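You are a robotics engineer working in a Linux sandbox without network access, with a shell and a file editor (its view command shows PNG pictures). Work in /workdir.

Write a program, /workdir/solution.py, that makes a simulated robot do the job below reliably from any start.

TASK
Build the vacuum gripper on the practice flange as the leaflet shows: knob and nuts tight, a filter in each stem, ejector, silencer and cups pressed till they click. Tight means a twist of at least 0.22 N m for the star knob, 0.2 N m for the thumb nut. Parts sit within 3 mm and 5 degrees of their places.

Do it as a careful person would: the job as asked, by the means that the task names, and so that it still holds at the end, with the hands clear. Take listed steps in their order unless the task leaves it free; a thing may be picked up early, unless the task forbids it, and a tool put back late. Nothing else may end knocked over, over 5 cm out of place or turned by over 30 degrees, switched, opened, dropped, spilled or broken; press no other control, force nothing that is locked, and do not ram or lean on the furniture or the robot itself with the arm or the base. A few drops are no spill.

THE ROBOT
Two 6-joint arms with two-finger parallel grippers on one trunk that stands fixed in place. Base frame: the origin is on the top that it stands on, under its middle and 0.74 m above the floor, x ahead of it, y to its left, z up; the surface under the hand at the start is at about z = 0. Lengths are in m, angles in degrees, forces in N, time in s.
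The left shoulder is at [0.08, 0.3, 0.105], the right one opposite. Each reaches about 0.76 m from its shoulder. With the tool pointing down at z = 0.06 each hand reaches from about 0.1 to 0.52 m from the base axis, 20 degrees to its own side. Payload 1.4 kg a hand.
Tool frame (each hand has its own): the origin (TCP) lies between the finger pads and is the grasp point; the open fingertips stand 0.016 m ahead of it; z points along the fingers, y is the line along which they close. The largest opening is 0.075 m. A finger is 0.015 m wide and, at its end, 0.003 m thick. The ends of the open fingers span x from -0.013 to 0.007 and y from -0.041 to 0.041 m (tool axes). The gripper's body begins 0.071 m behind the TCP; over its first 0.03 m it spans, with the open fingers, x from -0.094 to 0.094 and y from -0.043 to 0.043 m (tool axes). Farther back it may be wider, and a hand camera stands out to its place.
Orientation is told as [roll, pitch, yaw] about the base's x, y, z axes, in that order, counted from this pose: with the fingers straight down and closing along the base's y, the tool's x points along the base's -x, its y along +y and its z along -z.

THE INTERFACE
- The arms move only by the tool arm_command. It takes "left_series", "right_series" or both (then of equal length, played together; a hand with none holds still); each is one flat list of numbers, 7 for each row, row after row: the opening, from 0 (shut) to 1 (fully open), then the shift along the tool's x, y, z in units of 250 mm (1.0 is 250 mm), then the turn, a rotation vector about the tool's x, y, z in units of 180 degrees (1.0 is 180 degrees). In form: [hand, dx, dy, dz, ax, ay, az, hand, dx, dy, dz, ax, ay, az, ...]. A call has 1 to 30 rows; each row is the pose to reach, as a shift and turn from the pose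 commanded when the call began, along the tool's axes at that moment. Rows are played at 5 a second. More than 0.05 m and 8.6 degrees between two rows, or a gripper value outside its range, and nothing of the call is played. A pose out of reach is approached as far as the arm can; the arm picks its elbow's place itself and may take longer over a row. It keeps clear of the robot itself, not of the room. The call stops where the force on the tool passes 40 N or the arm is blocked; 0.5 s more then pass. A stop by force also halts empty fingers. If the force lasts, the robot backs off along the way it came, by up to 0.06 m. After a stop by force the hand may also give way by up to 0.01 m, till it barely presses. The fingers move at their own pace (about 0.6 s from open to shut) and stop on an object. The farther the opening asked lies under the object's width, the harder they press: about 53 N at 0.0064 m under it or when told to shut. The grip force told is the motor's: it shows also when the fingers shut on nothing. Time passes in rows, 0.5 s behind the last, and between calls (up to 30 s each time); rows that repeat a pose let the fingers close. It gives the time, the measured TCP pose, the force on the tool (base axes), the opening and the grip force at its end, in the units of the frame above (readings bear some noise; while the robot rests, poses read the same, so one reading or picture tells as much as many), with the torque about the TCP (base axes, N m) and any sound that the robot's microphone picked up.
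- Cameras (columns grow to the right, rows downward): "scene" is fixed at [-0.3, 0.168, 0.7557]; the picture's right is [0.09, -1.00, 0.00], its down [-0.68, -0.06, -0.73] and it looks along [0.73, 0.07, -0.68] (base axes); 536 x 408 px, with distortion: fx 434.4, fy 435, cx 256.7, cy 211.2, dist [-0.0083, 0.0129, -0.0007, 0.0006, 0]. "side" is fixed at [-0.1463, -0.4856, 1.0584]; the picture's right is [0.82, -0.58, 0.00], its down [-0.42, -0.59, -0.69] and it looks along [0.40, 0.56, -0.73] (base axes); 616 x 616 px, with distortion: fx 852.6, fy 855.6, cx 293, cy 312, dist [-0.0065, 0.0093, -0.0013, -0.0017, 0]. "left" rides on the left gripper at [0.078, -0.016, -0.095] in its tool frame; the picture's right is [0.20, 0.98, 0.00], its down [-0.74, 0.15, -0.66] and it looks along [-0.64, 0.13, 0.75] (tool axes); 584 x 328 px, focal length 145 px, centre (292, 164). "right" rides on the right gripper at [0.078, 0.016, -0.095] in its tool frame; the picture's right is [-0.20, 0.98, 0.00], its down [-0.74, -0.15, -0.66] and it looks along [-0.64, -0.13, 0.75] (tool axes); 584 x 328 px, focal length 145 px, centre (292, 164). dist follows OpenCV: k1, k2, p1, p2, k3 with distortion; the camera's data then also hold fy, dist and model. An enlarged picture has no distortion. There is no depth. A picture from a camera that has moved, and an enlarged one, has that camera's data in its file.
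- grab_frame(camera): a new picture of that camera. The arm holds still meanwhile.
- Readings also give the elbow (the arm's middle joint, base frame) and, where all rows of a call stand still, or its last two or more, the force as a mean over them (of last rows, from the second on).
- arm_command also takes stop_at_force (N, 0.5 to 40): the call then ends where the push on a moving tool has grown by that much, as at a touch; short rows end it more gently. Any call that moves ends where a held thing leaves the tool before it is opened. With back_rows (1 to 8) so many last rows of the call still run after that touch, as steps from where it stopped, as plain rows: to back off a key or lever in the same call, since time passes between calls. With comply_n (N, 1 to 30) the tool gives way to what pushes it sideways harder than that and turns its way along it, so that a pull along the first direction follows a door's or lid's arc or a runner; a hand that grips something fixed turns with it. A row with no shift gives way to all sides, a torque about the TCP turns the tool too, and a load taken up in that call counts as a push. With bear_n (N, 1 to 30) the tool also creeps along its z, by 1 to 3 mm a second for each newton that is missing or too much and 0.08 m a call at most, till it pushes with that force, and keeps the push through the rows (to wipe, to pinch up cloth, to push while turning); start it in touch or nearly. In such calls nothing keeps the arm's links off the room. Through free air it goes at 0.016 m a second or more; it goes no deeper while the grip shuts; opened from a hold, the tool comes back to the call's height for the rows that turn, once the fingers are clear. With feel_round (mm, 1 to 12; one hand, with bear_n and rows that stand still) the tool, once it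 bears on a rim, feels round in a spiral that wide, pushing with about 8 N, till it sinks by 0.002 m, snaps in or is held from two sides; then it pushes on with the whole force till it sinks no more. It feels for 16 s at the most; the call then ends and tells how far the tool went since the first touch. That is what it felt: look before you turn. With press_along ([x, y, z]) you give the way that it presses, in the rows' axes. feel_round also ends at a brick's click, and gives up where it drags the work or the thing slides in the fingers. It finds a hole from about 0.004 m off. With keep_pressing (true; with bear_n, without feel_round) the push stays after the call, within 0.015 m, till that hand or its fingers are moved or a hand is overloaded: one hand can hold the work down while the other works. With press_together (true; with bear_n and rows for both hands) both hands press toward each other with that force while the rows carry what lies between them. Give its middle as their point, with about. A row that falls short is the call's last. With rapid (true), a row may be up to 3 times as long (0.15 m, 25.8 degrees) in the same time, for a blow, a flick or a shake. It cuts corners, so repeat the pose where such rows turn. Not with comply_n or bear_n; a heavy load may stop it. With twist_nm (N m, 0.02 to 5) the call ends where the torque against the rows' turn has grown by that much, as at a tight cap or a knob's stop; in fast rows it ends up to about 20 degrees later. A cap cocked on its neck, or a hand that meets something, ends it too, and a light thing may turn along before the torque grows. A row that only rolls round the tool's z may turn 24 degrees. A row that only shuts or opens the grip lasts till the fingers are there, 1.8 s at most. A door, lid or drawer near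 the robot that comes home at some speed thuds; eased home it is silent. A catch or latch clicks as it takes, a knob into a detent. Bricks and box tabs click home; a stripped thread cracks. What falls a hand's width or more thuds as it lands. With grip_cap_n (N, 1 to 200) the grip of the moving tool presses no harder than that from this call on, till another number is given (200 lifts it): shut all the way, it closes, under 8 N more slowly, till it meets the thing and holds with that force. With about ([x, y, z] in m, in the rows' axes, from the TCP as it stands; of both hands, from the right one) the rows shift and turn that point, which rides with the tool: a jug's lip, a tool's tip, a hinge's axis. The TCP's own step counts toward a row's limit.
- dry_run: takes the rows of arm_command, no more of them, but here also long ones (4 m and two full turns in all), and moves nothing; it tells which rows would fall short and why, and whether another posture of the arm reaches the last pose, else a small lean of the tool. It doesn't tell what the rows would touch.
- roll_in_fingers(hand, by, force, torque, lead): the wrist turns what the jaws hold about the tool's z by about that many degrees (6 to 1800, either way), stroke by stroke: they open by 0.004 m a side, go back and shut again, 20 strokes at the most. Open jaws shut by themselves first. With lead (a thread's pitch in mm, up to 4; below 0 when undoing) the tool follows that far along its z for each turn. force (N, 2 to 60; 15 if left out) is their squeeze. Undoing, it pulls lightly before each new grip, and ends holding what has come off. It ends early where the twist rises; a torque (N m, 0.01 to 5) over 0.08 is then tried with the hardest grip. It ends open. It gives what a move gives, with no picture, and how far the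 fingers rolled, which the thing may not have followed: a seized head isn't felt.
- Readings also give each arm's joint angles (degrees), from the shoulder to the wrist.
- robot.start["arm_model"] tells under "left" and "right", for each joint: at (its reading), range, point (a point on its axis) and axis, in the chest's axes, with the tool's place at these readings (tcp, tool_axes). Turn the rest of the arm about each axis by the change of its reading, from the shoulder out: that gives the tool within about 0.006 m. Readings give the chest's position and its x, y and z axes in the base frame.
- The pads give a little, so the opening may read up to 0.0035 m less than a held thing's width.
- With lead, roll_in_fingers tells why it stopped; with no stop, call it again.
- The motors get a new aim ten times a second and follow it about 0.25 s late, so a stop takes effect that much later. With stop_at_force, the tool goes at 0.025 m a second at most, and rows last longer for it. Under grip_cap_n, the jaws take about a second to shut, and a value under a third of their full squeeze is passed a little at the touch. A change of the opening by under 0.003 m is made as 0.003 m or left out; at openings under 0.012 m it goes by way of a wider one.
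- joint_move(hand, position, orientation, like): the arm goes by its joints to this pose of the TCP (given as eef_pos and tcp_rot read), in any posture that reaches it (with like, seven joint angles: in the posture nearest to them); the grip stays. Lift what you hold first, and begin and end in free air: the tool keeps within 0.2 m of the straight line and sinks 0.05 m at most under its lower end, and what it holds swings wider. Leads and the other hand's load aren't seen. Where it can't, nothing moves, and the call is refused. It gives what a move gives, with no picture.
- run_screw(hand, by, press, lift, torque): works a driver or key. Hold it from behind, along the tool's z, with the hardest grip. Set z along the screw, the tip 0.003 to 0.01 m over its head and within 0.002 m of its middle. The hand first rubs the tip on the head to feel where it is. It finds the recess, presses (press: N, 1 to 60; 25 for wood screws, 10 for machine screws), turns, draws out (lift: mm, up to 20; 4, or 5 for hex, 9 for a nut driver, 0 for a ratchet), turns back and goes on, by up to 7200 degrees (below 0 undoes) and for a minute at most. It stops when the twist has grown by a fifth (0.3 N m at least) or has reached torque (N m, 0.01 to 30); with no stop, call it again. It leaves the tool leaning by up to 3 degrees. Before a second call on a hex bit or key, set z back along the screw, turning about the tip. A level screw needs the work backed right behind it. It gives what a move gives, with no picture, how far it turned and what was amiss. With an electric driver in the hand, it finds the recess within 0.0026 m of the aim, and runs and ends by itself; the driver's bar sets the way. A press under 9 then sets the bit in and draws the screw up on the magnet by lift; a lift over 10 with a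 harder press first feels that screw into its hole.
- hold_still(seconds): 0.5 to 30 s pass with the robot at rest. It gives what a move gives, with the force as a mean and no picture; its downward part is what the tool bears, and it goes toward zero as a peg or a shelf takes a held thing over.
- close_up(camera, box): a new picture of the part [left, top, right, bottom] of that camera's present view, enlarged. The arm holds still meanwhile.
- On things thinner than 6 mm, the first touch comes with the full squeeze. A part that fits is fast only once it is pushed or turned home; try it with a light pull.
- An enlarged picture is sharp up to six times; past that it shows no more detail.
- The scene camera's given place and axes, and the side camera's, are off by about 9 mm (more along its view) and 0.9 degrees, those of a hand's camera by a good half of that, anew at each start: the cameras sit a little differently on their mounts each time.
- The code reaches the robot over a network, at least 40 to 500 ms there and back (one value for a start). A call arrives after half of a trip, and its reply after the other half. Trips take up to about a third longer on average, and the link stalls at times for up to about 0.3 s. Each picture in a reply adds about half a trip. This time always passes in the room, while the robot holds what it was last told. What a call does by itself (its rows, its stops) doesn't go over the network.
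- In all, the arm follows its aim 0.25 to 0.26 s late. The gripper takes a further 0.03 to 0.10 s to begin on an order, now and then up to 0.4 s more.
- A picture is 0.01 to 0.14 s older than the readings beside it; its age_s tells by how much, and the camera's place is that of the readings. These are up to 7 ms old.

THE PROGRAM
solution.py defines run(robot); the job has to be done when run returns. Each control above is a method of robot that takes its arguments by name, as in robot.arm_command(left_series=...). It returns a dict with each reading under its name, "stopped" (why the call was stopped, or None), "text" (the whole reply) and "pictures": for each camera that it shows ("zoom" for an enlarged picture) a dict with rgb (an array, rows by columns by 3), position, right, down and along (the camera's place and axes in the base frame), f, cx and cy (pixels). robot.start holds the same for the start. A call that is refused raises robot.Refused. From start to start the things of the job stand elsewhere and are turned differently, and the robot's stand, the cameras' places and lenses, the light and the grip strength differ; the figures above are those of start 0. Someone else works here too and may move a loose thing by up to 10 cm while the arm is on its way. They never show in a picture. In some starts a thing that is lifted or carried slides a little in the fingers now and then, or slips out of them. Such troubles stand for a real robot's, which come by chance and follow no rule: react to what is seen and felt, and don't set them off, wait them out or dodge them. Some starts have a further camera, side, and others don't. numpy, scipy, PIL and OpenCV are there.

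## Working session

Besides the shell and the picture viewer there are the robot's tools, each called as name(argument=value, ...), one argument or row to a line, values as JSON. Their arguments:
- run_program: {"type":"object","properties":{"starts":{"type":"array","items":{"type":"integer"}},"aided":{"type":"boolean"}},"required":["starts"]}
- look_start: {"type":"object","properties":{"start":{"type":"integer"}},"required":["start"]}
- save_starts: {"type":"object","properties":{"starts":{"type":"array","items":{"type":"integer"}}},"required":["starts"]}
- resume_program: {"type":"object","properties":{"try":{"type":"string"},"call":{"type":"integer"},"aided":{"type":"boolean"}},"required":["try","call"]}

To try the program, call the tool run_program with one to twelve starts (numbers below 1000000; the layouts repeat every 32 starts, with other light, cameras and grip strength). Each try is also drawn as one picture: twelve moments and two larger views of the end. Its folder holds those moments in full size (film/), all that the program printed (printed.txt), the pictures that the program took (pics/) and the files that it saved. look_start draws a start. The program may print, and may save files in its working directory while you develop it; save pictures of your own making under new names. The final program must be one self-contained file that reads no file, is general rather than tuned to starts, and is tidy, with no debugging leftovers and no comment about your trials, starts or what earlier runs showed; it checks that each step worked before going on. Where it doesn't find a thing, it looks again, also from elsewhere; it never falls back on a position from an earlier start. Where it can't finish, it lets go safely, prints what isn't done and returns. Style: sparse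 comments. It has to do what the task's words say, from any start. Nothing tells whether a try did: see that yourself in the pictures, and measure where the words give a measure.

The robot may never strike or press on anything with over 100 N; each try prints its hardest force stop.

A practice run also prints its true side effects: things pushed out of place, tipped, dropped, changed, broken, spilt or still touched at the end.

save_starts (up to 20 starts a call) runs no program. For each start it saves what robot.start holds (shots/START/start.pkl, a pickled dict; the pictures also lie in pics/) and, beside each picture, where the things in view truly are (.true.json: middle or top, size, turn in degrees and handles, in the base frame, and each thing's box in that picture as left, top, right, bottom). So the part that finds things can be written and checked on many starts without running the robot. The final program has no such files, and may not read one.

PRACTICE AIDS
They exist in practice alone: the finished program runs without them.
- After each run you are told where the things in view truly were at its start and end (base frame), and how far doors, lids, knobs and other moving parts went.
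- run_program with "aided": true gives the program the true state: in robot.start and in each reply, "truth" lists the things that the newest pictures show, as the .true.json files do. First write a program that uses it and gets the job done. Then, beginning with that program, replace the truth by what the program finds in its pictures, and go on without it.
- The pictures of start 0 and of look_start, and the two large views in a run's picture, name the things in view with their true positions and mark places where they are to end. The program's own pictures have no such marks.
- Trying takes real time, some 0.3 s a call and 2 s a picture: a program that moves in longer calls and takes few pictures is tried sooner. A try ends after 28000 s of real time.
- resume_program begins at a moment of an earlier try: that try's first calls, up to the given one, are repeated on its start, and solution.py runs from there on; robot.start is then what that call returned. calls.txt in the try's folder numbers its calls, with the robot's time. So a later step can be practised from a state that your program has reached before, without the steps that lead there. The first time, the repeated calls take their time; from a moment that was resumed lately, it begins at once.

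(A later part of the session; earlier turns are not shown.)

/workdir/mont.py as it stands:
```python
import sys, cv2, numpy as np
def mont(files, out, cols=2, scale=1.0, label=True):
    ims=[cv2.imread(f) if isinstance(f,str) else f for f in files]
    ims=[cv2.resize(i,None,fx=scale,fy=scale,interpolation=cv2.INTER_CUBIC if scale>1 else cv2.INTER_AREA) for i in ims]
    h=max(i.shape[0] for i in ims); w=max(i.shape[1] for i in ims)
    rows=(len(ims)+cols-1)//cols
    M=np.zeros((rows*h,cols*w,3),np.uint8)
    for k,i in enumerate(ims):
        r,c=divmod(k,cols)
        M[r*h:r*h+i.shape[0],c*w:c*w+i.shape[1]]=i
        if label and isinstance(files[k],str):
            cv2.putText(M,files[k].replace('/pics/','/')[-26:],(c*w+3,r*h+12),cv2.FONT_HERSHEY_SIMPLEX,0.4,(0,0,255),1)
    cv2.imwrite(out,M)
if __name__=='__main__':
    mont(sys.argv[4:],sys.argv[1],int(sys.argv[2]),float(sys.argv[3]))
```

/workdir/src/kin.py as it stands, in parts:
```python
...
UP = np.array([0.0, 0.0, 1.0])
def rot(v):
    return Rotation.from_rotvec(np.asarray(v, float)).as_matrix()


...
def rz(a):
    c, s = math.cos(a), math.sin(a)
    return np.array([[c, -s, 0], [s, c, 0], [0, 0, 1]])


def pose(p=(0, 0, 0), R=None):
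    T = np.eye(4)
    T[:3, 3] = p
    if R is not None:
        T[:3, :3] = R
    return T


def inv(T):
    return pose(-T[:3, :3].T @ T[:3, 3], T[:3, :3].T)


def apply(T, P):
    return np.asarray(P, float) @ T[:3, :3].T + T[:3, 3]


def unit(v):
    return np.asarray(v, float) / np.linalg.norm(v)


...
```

View /workdir/v/a.png

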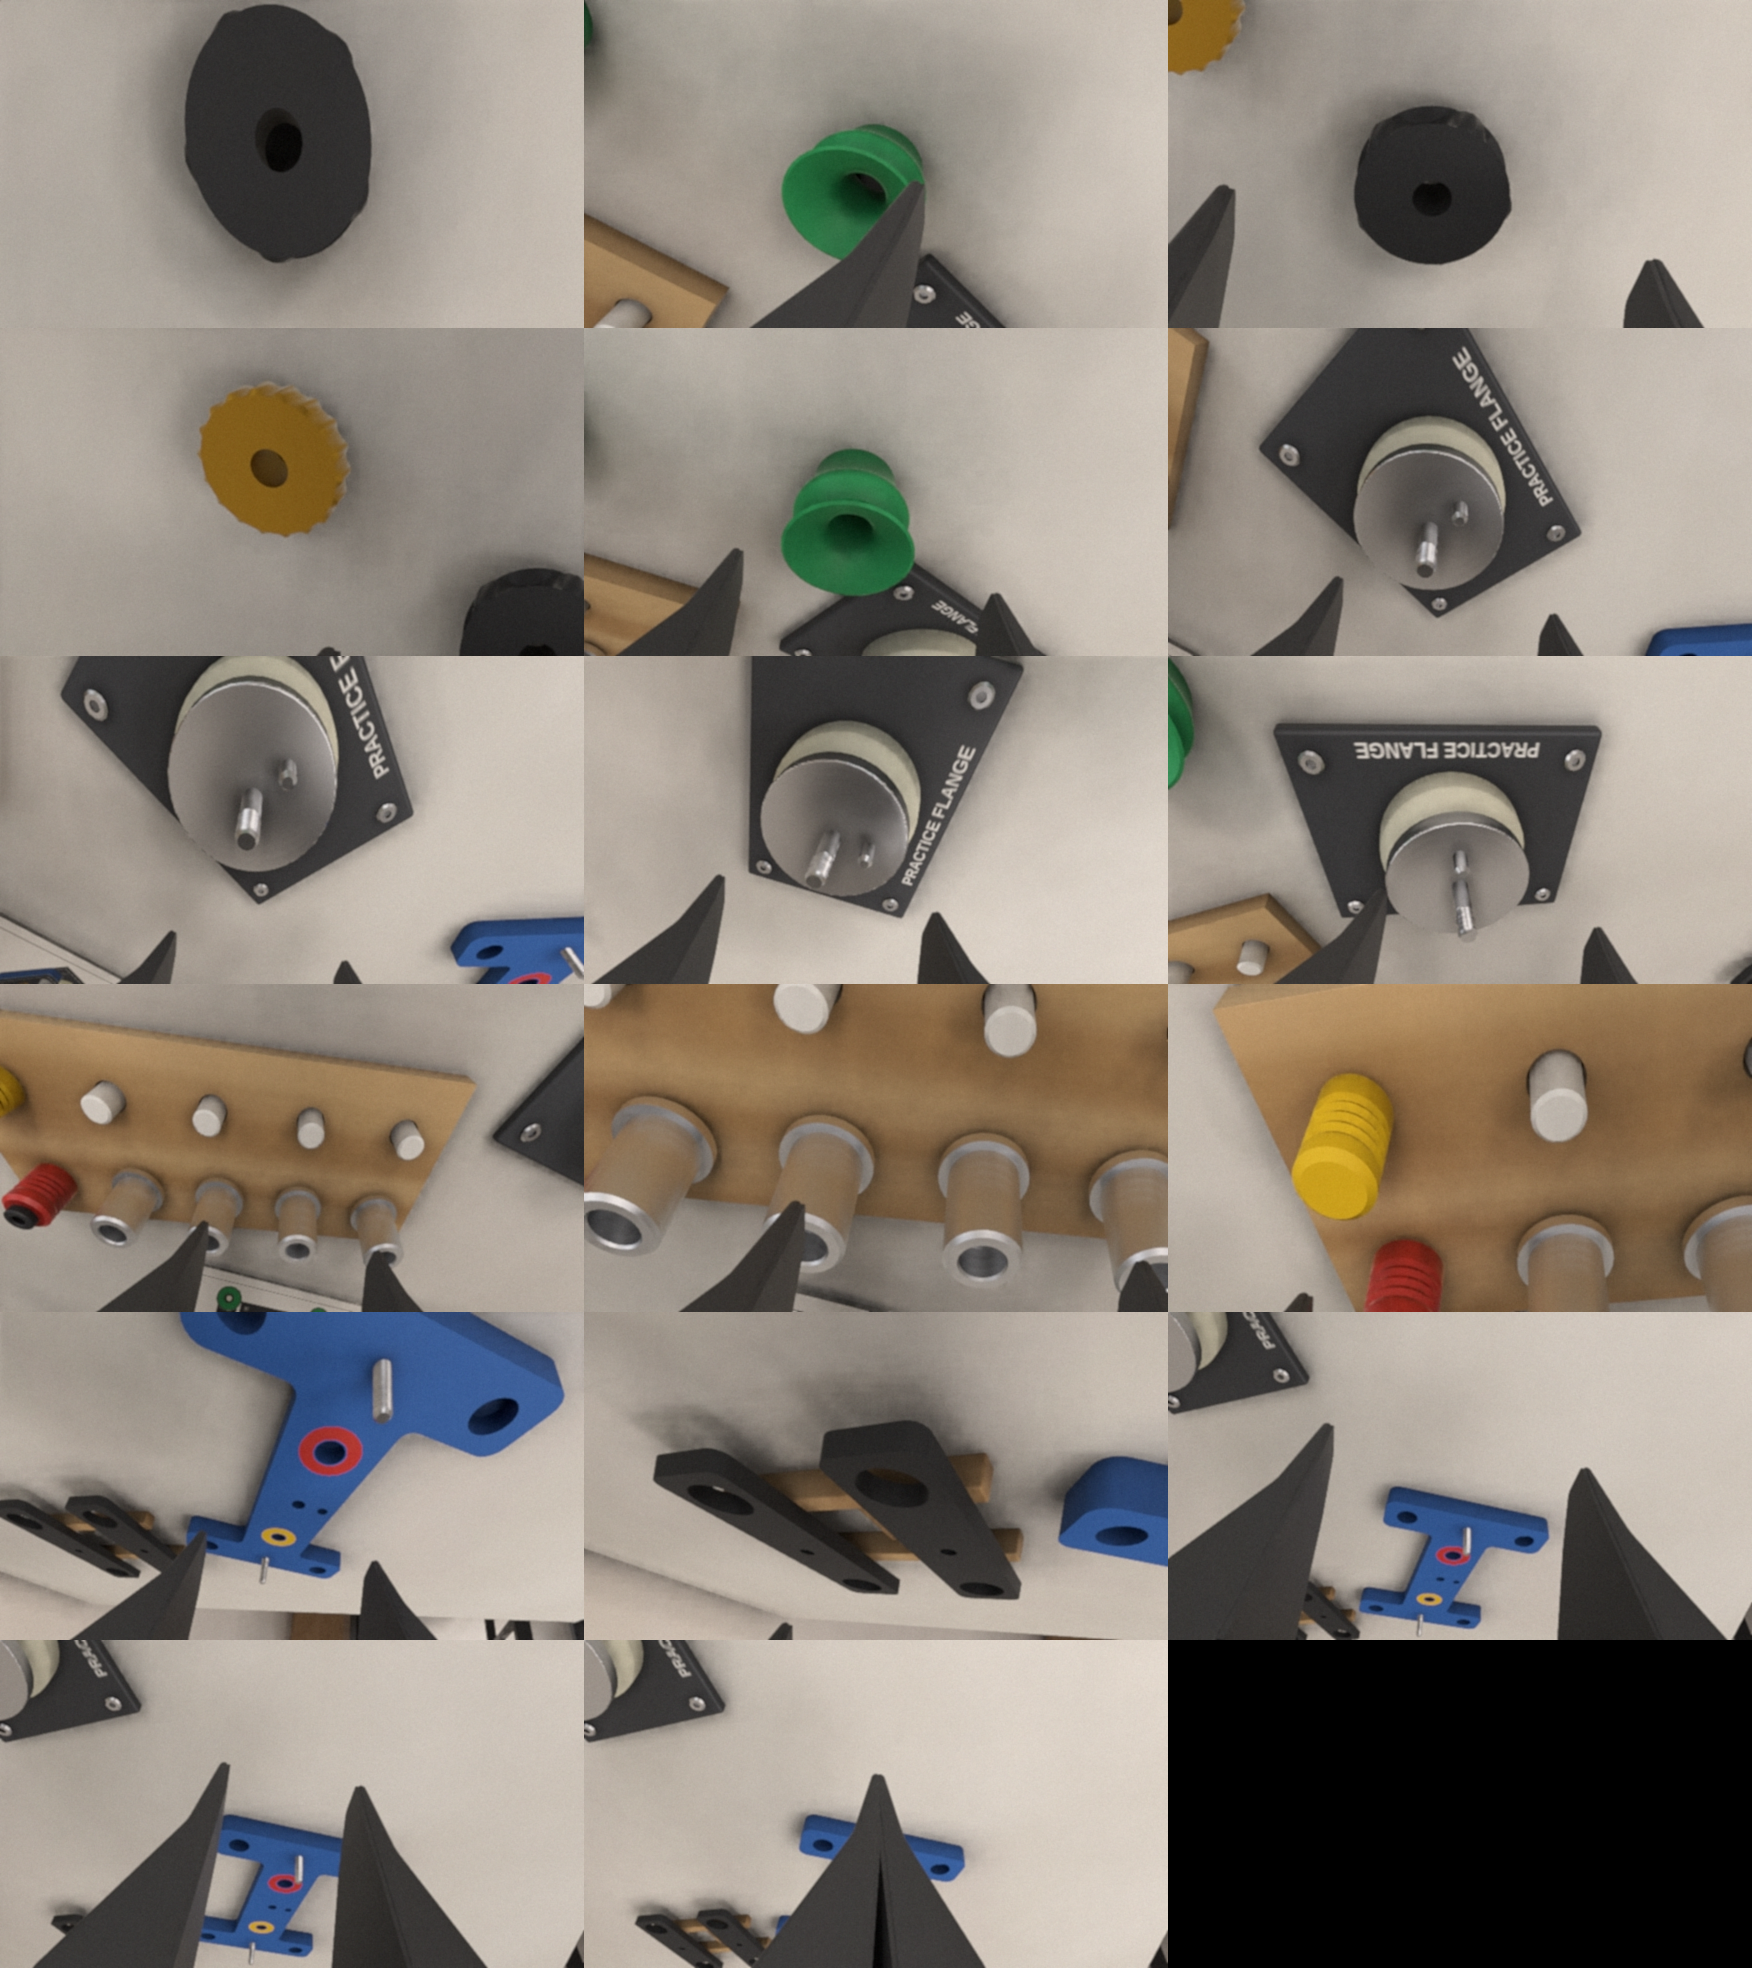

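View /workdir/v/b.png

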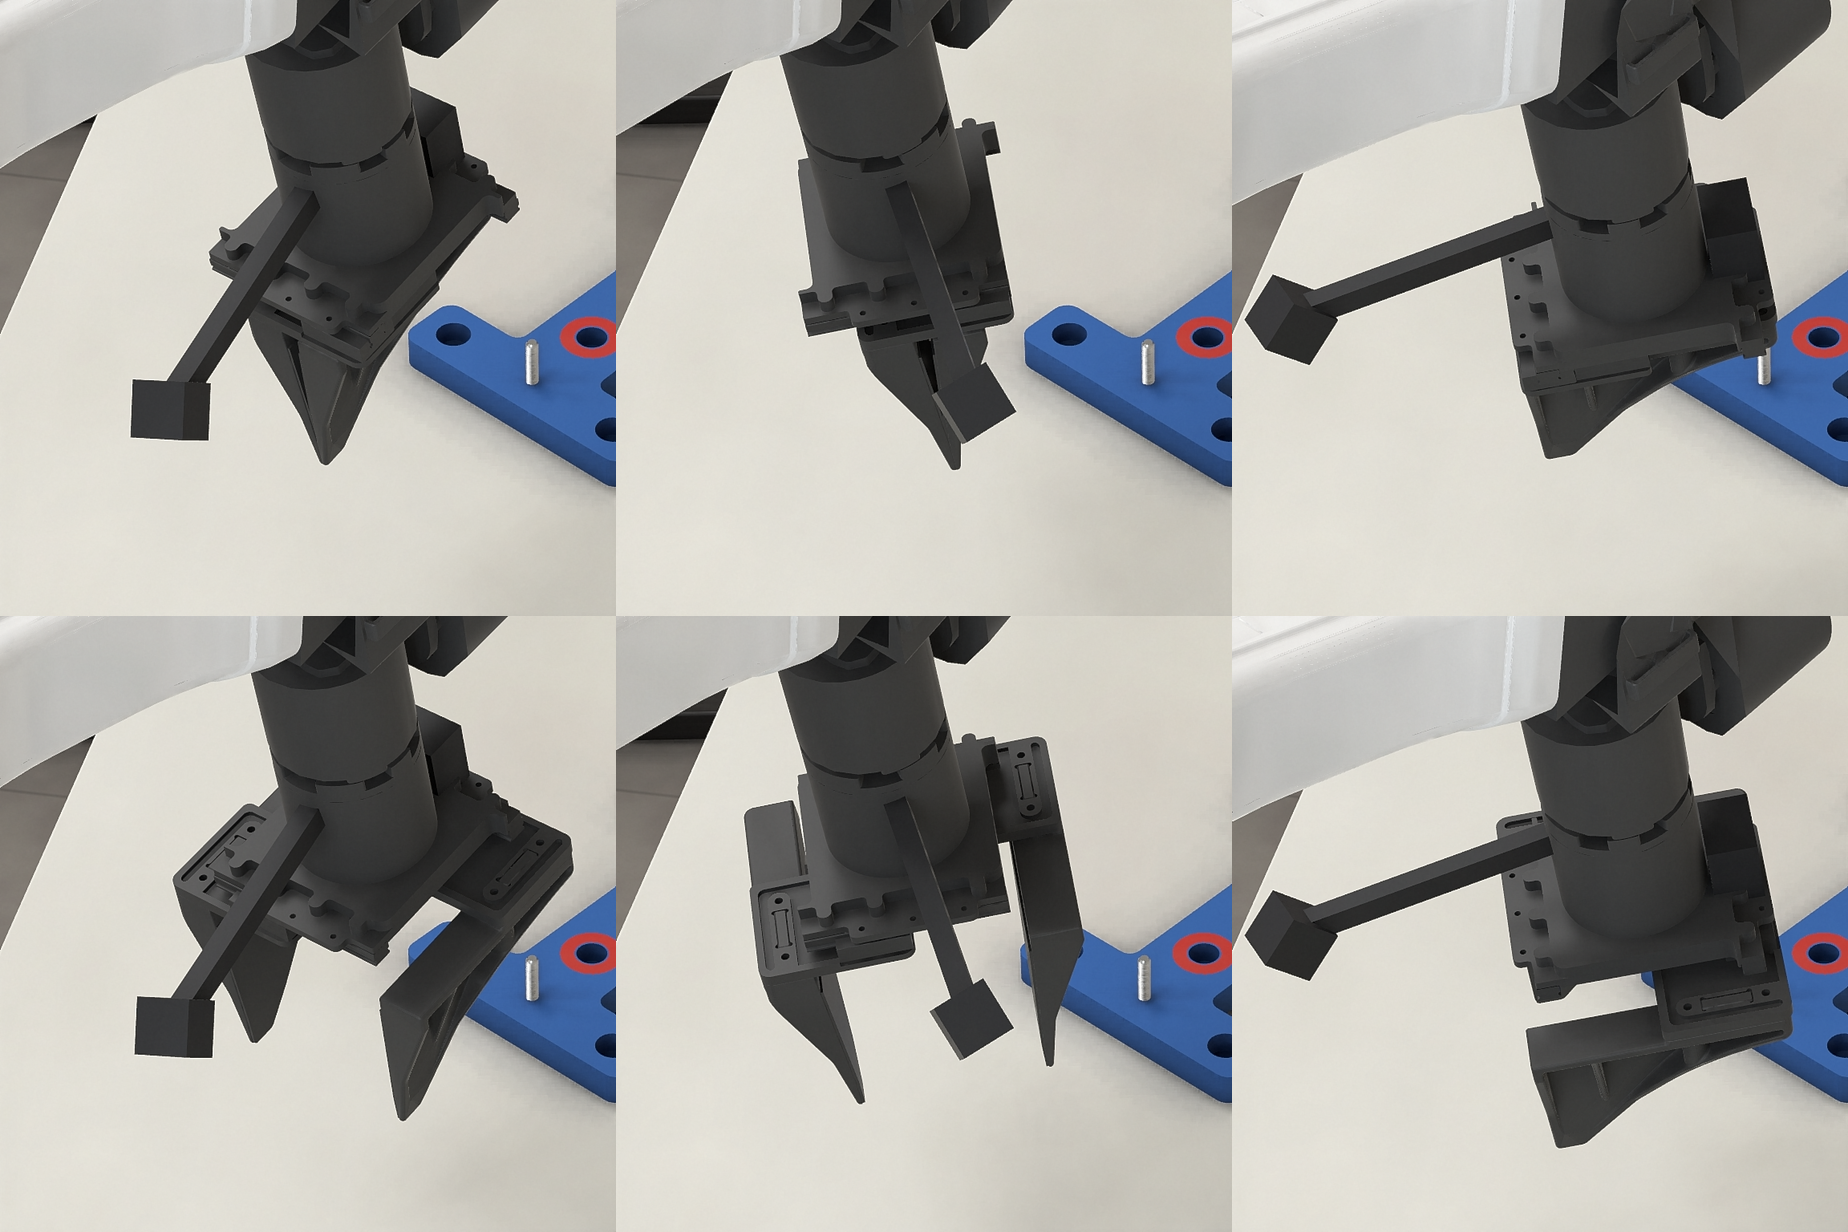

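```bash
cd /workdir; cat > devlib.py <<'E'
import sys, pickle, json, glob, cv2, numpy as np
sys.path.insert(0,'/workdir/src')
from kin import *
from mont import mont
np.set_printoptions(precision=4,suppress=True,linewidth=200)
def camT(p):
    R=np.array([p['right'],p['down'],p['along']],float).T
    u,s,v=np.linalg.svd(R)
    return pose(p['position'],u@v)
def proj(p,T,X):
    c=apply(inv(T),X); x=c[...,:2]/c[...,2:]
    if 'dist' in p:
        k1,k2,p1,p2,k3=p['dist']; r2=(x**2).sum(-1,keepdims=True); a,b=x[...,:1],x[...,1:]
        x=x*(1+k1*r2+k2*r2*r2)+np.concatenate([2*p1*a*b+p2*(r2+2*a*a),p1*(r2+2*b*b)+2*p2*a*b],-1)
    return x*[p['f'],p.get('fy',p['f'])]+[p['cx'],p['cy']]
def rect(p,T,O,half,res=0.0002,grid=0.01):
    xs=np.arange(-half[0],half[0],res); ys=np.arange(half[1],-half[1],-res)
    X,Y=np.meshgrid(xs,ys); P=apply(O,np.stack([X,Y,0*X],-1)); u=proj(p,T,P).astype(np.float32)
    im=cv2.remap(p['rgb'][:,:,::-1].copy(),u[...,0],u[...,1],cv2.INTER_CUBIC)
    if grid:
        for x in np.arange(-30,31)*grid:
            for y in np.arange(-30,31)*grid:
                cv2.circle(im,(int(round((x+half[0])/res)),int(round((half[1]-y)/res))),1 if x or y else 3,(0,255,255) if x and y else (0,0,255),-1)
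    return im
def true_cam(start,cam):
    from scipy.optimize import least_squares
    st=pickle.load(open(f'/workdir/shots/{start}/start.pkl','rb')); p=st['pictures'][cam]; T0=camT(p)
    th=[t for t in json.load(open(f'/workdir/shots/{start}/pics/000_{cam}.true.json'))['things']]
    def pts(t):
        a=np.linspace(0,2*np.pi,40); c=np.array(t['centre']); z0,z1=t['foot_top_z']
        prof={'filter':[(0.0055,0.015),(0.0055,z1)],'cup stem':[(0.014,0.014),(0.014,0.018),(0.010,z1)],'star knob':[(0.0175,0),(0.0175,z1)],'suction cup':[(0.0135,0),(0.0205,z1)]}.get(t['name'])
        if t['name']=='keeper plate':
            return apply(pose(c,rz(np.radians(t['yaw']))),[(i*0.016,j*0.067,k*0.004) for i in(-1,1) for j in(-1,1) for k in(-1,1)])
        if prof: return np.concatenate([np.stack([c[0]+r*np.cos(a),c[1]+r*np.sin(a),z+0*a],1) for r,z in prof])
    def res(x):
        T=T0@pose(x[:3],rot(x[3:])); r=[]
        for t in th:
            P=pts(t)
            if P is None: continue
            u=proj(p,T,P); r+=list(np.r_[u.min(0),u.max(0)]-np.array(t['box']))
        return np.r_[r,x[:3]/0.01,x[3:]/0.02]
    o=least_squares(res,np.zeros(6),loss='cauchy',f_scale=1.0)
    return T0@pose(o.x[:3],rot(o.x[3:])),o.x,np.median(np.abs(o.fun))
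E
cat > t.py <<'E'
from devlib import *
L=pickle.load(open('runs/006_start0/log.pkl','rb'))
T,x,e=true_cam(0,'side'); print(x,e)
T2,x,e=true_cam(0,'scene'); print(x,e)
a=rect(L[3]['pic'],T,pose([0.612,0.511,0.016],rz(np.radians(-167))),(0.115,0.08))
b=rect(L[4]['pic'],T,pose([0.7785,0.4105,0.02],rz(np.radians(-47+90))),(0.08,0.08))
c=rect(L[2]['pic'],T,pose([0.445,0.27,0.006],rz(np.radians(-135))),(0.08,0.08))
d=rect(L[5]['pic'],T,pose([0.39,0.05,0.014],rz(np.radians(-120))),(0.115,0.08))
cv2.imwrite('v/a.png',np.vstack([np.hstack([a,b]),np.hstack([d,c])]))
E
python3 t.py
```

```text
[-0.0021  0.0081 -0.0064  0.0068  0.0017 -0.005 ] 0.33410033845259646Traceback (most recent call last):
  File "/workdir/t.py", line 4, in <module>
    T2,x,e=true_cam(0,'scene'); print(x,e)
           ~~~~~~~~^^^^^^^^^^^
  File "/workdir/devlib.py", line 42, in true_cam
    o=least_squares(res,np.zeros(6),loss='cauchy',f_scale=1.0)
    return func(*args, **kwargs)
    vector_fun = VectorFunction(
        fun_wrapped,
    ...<6 lines>...
        workers=workers
    )
    self._update_fun()
    ~~~~~~~~~~~~~~~~^^
    self.f = self.fun_wrapped(xp_copy(self.x))
             ~~~~~~~~~~~~~~~~^^^^^^^^^^^^^^^^^
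    return np.atleast_1d(self.fun(x))
                         ~~~~~~~~^^^
    return self.f(x, *self.args, **self.kwargs)
           ~~~~~~^^^^^^^^^^^^^^^^^^^^^^^^^^^^^^
  File "/workdir/devlib.py", line 40, in res
    u=proj(p,T,P); r+=list(np.r_[u.min(0),u.max(0)]-np.array(t['box']))
                                                             ~^^^^^^^
KeyError: 'box'
```

View /workdir/v/a.png

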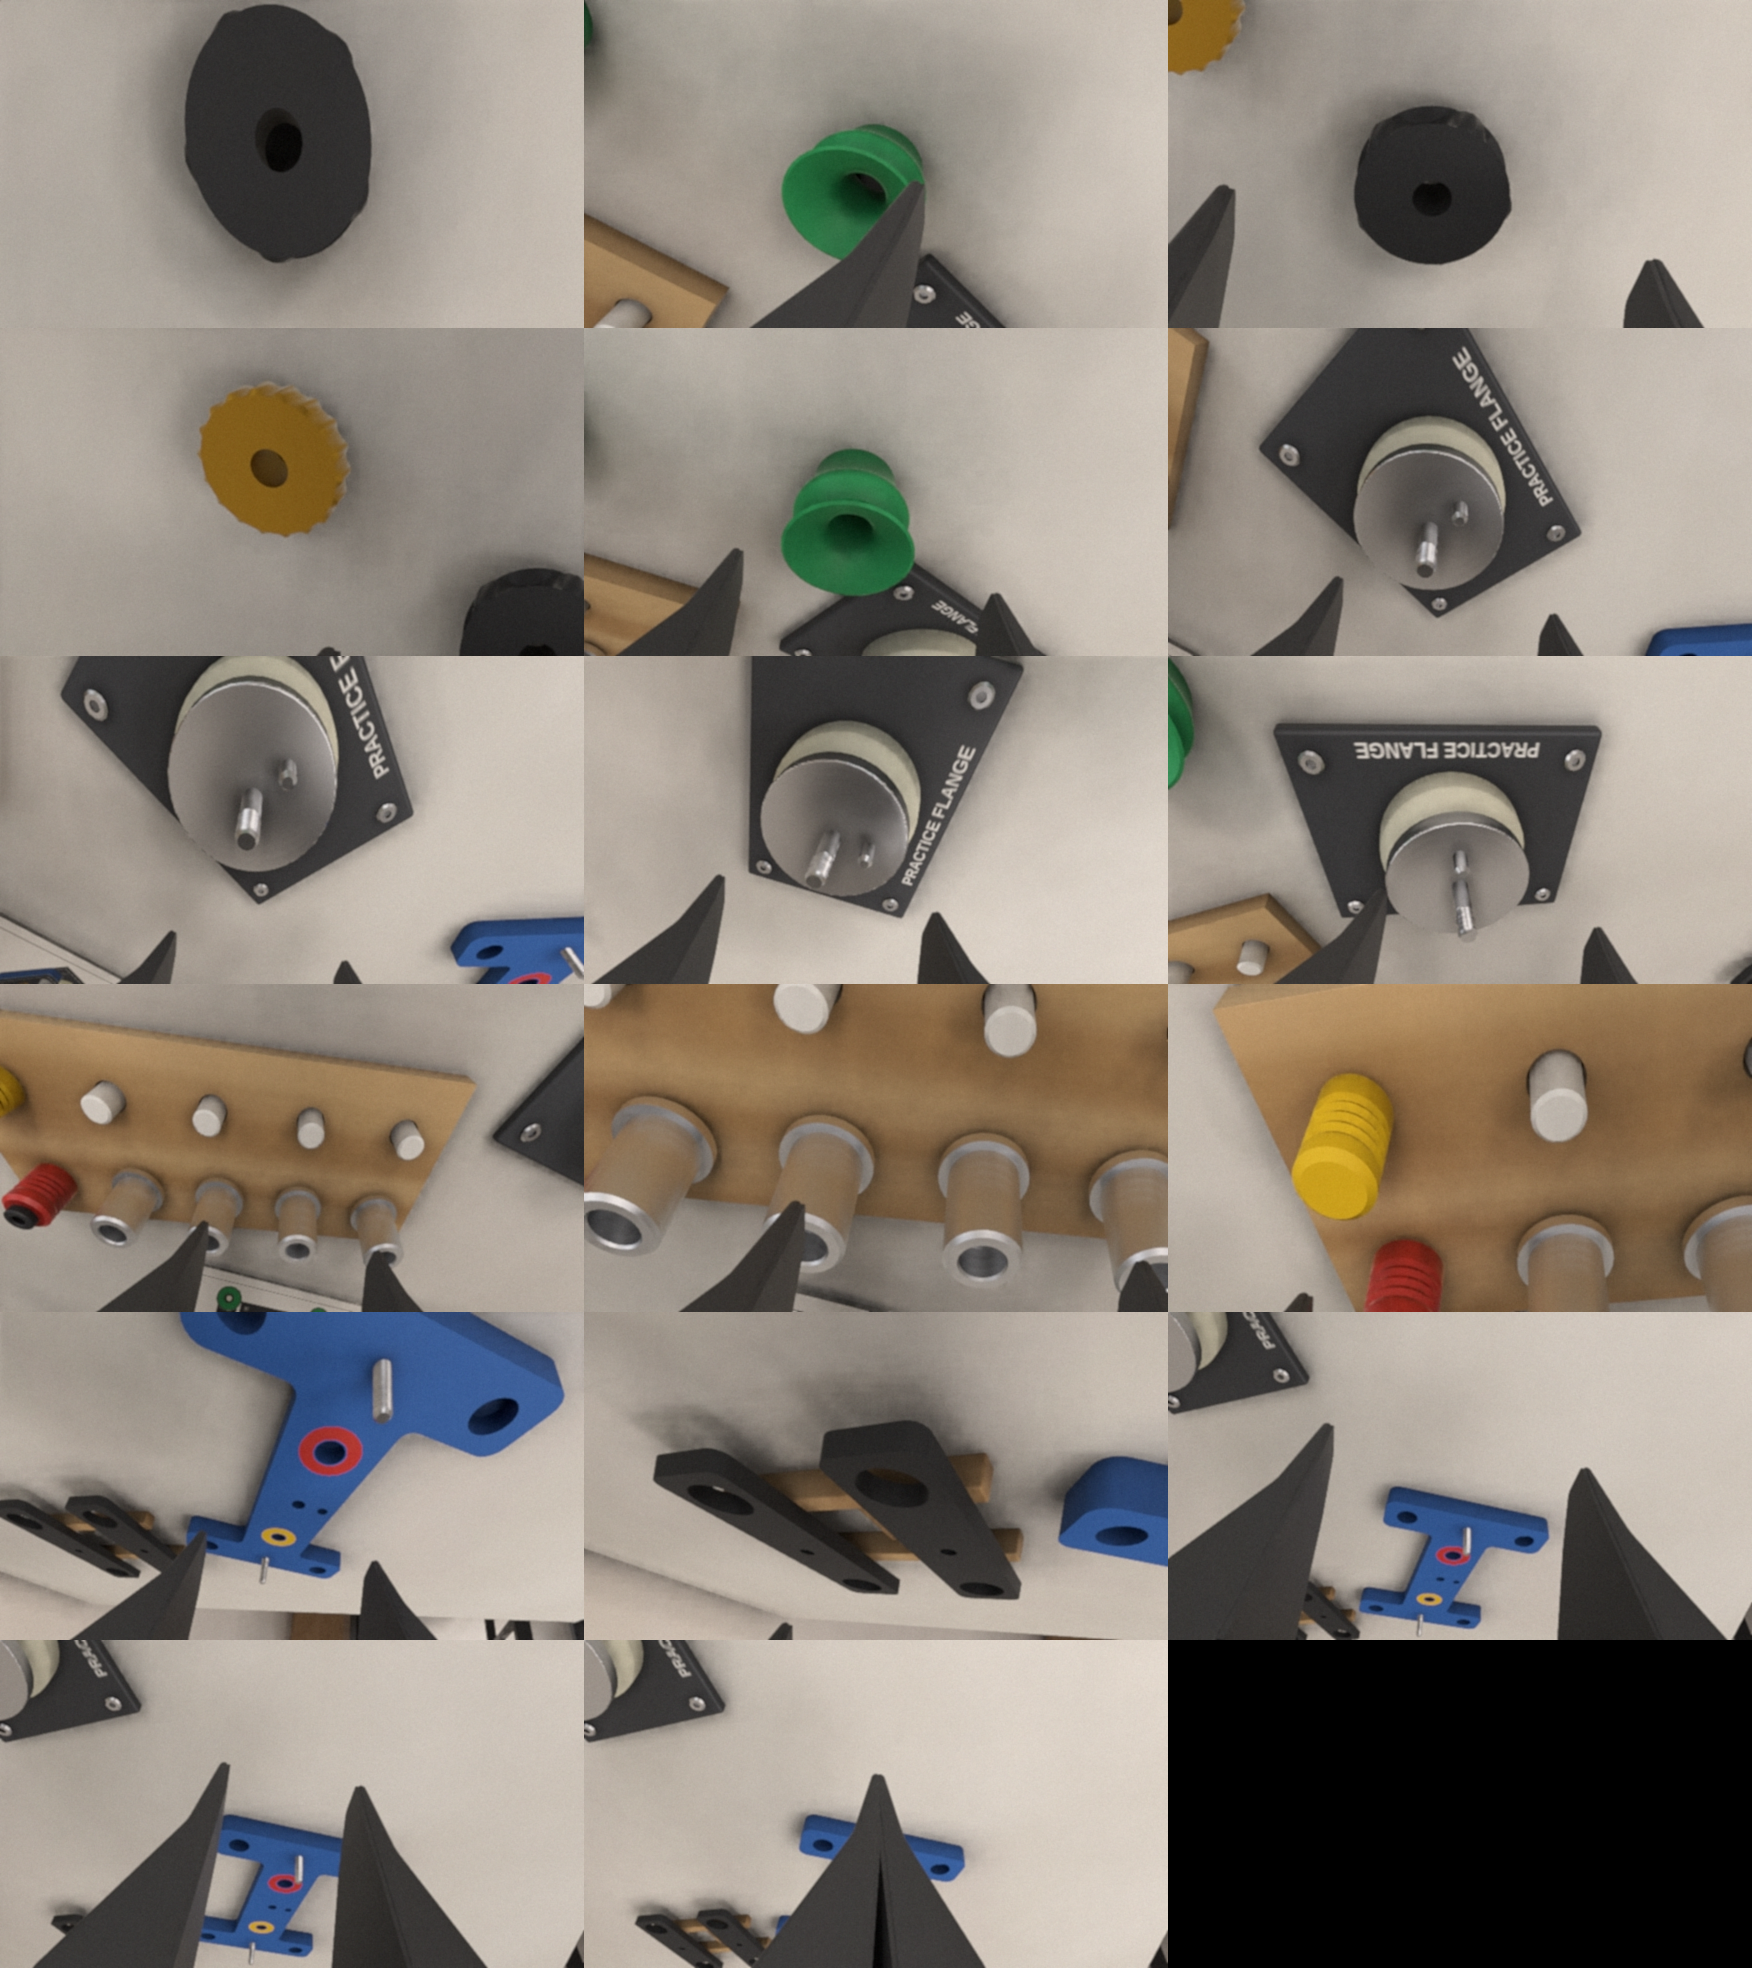

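```bash
cd /workdir; rm -f v/*.png; sed -i "s/\['things'\]\]$/['things'] if 'box' in t]/" devlib.py; python3 t.py
```

```text
[-0.0021  0.0081 -0.0064  0.0068  0.0017 -0.005 ] 0.33410033845259646
[ 0.0023  0.0008 -0.0036  0.0111  0.0155 -0.0127] 0.36850435305919205
```

View /workdir/v/a.png

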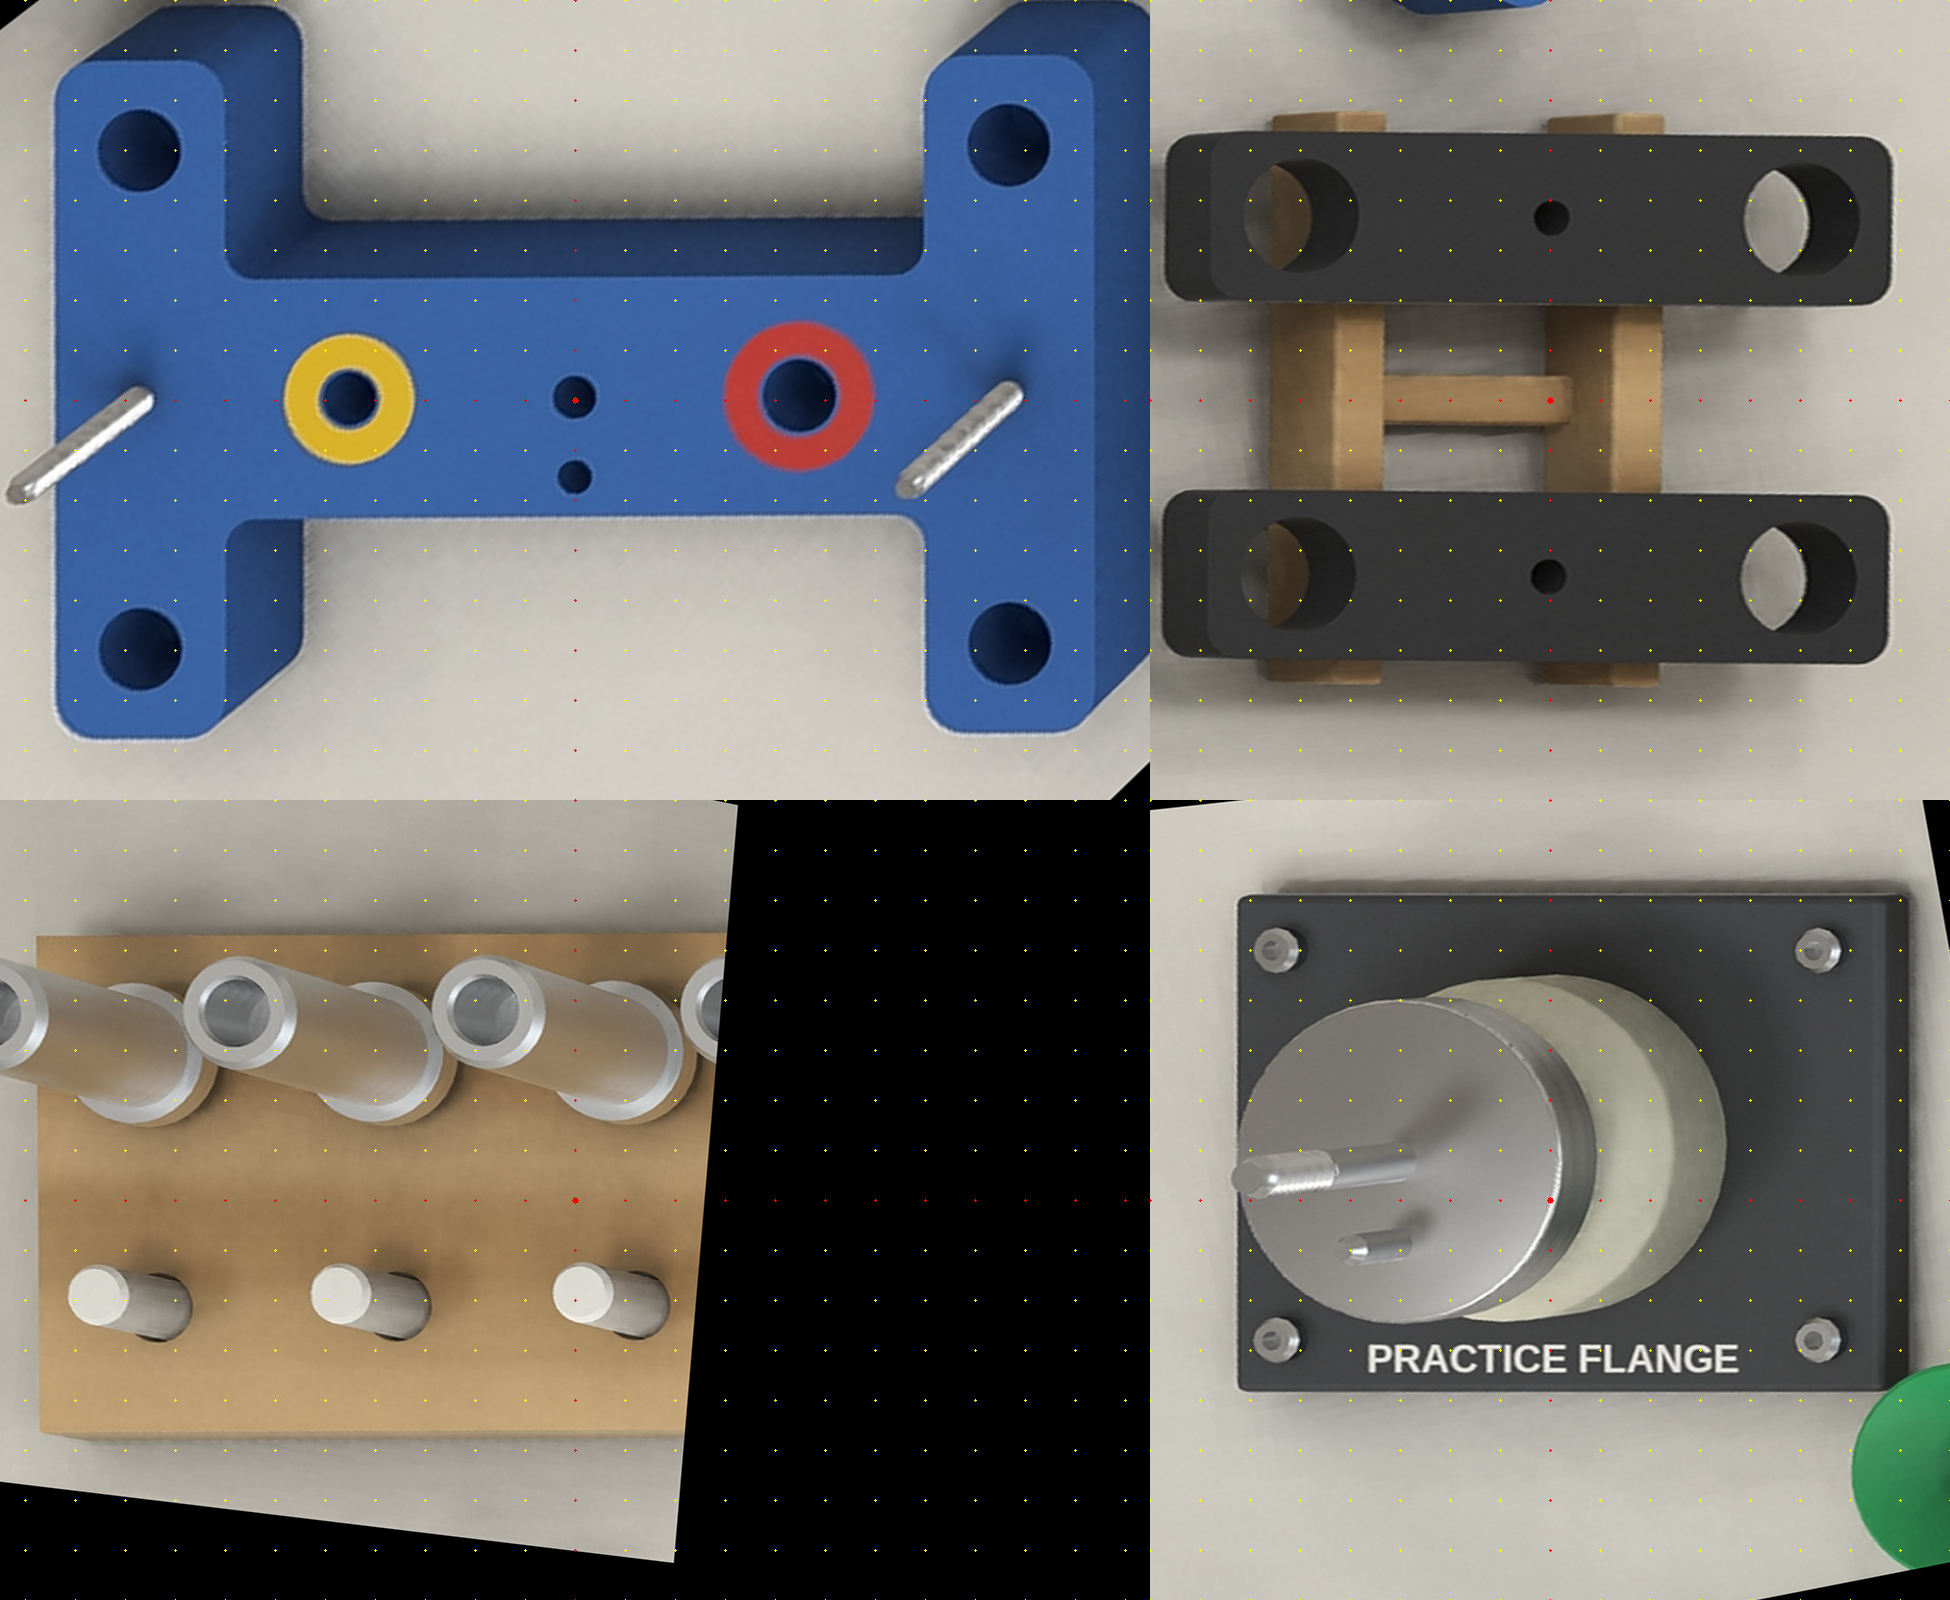

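```bash
cd /workdir; rm -f v/*.png; cat > t.py <<'E'
from devlib import *
L=pickle.load(open('runs/006_start0/log.pkl','rb'))
T2,x,e=true_cam(0,'scene')
def vert(i,c,half=(0.025,0.04),z=0.025,res=0.000125):
    d=np.r_[np.array(c)-T2[:2,3],0]; d=unit(d); xa=np.cross(d,UP)
    return rect(L[i]['pic'],T2,pose([c[0],c[1],z],np.array([xa,UP,-d]).T),half,res,0.005)
tr=pose([0.3425,0.0095,0],rz(np.radians(-120)))
sil=apply(tr,[0.048,0,0]); ej=apply(tr,[0.048,0.05,0])
ims=[vert(14,[0.226,0.064]),vert(12,[0.434,0.067],z=0.035),vert(13,sil[:2],z=0.035),vert(13,ej[:2],z=0.035),vert(15,[0.214,0.264]),vert(15,[0.1735,0.217]),vert(12,[0.39,0.092]),vert(9,[0.451,0.260],(0.04,0.064),0.04,0.0002)]
mont(ims,'v/a.png',4,1)
E
python3 t.py
```

```text
(no output)
```

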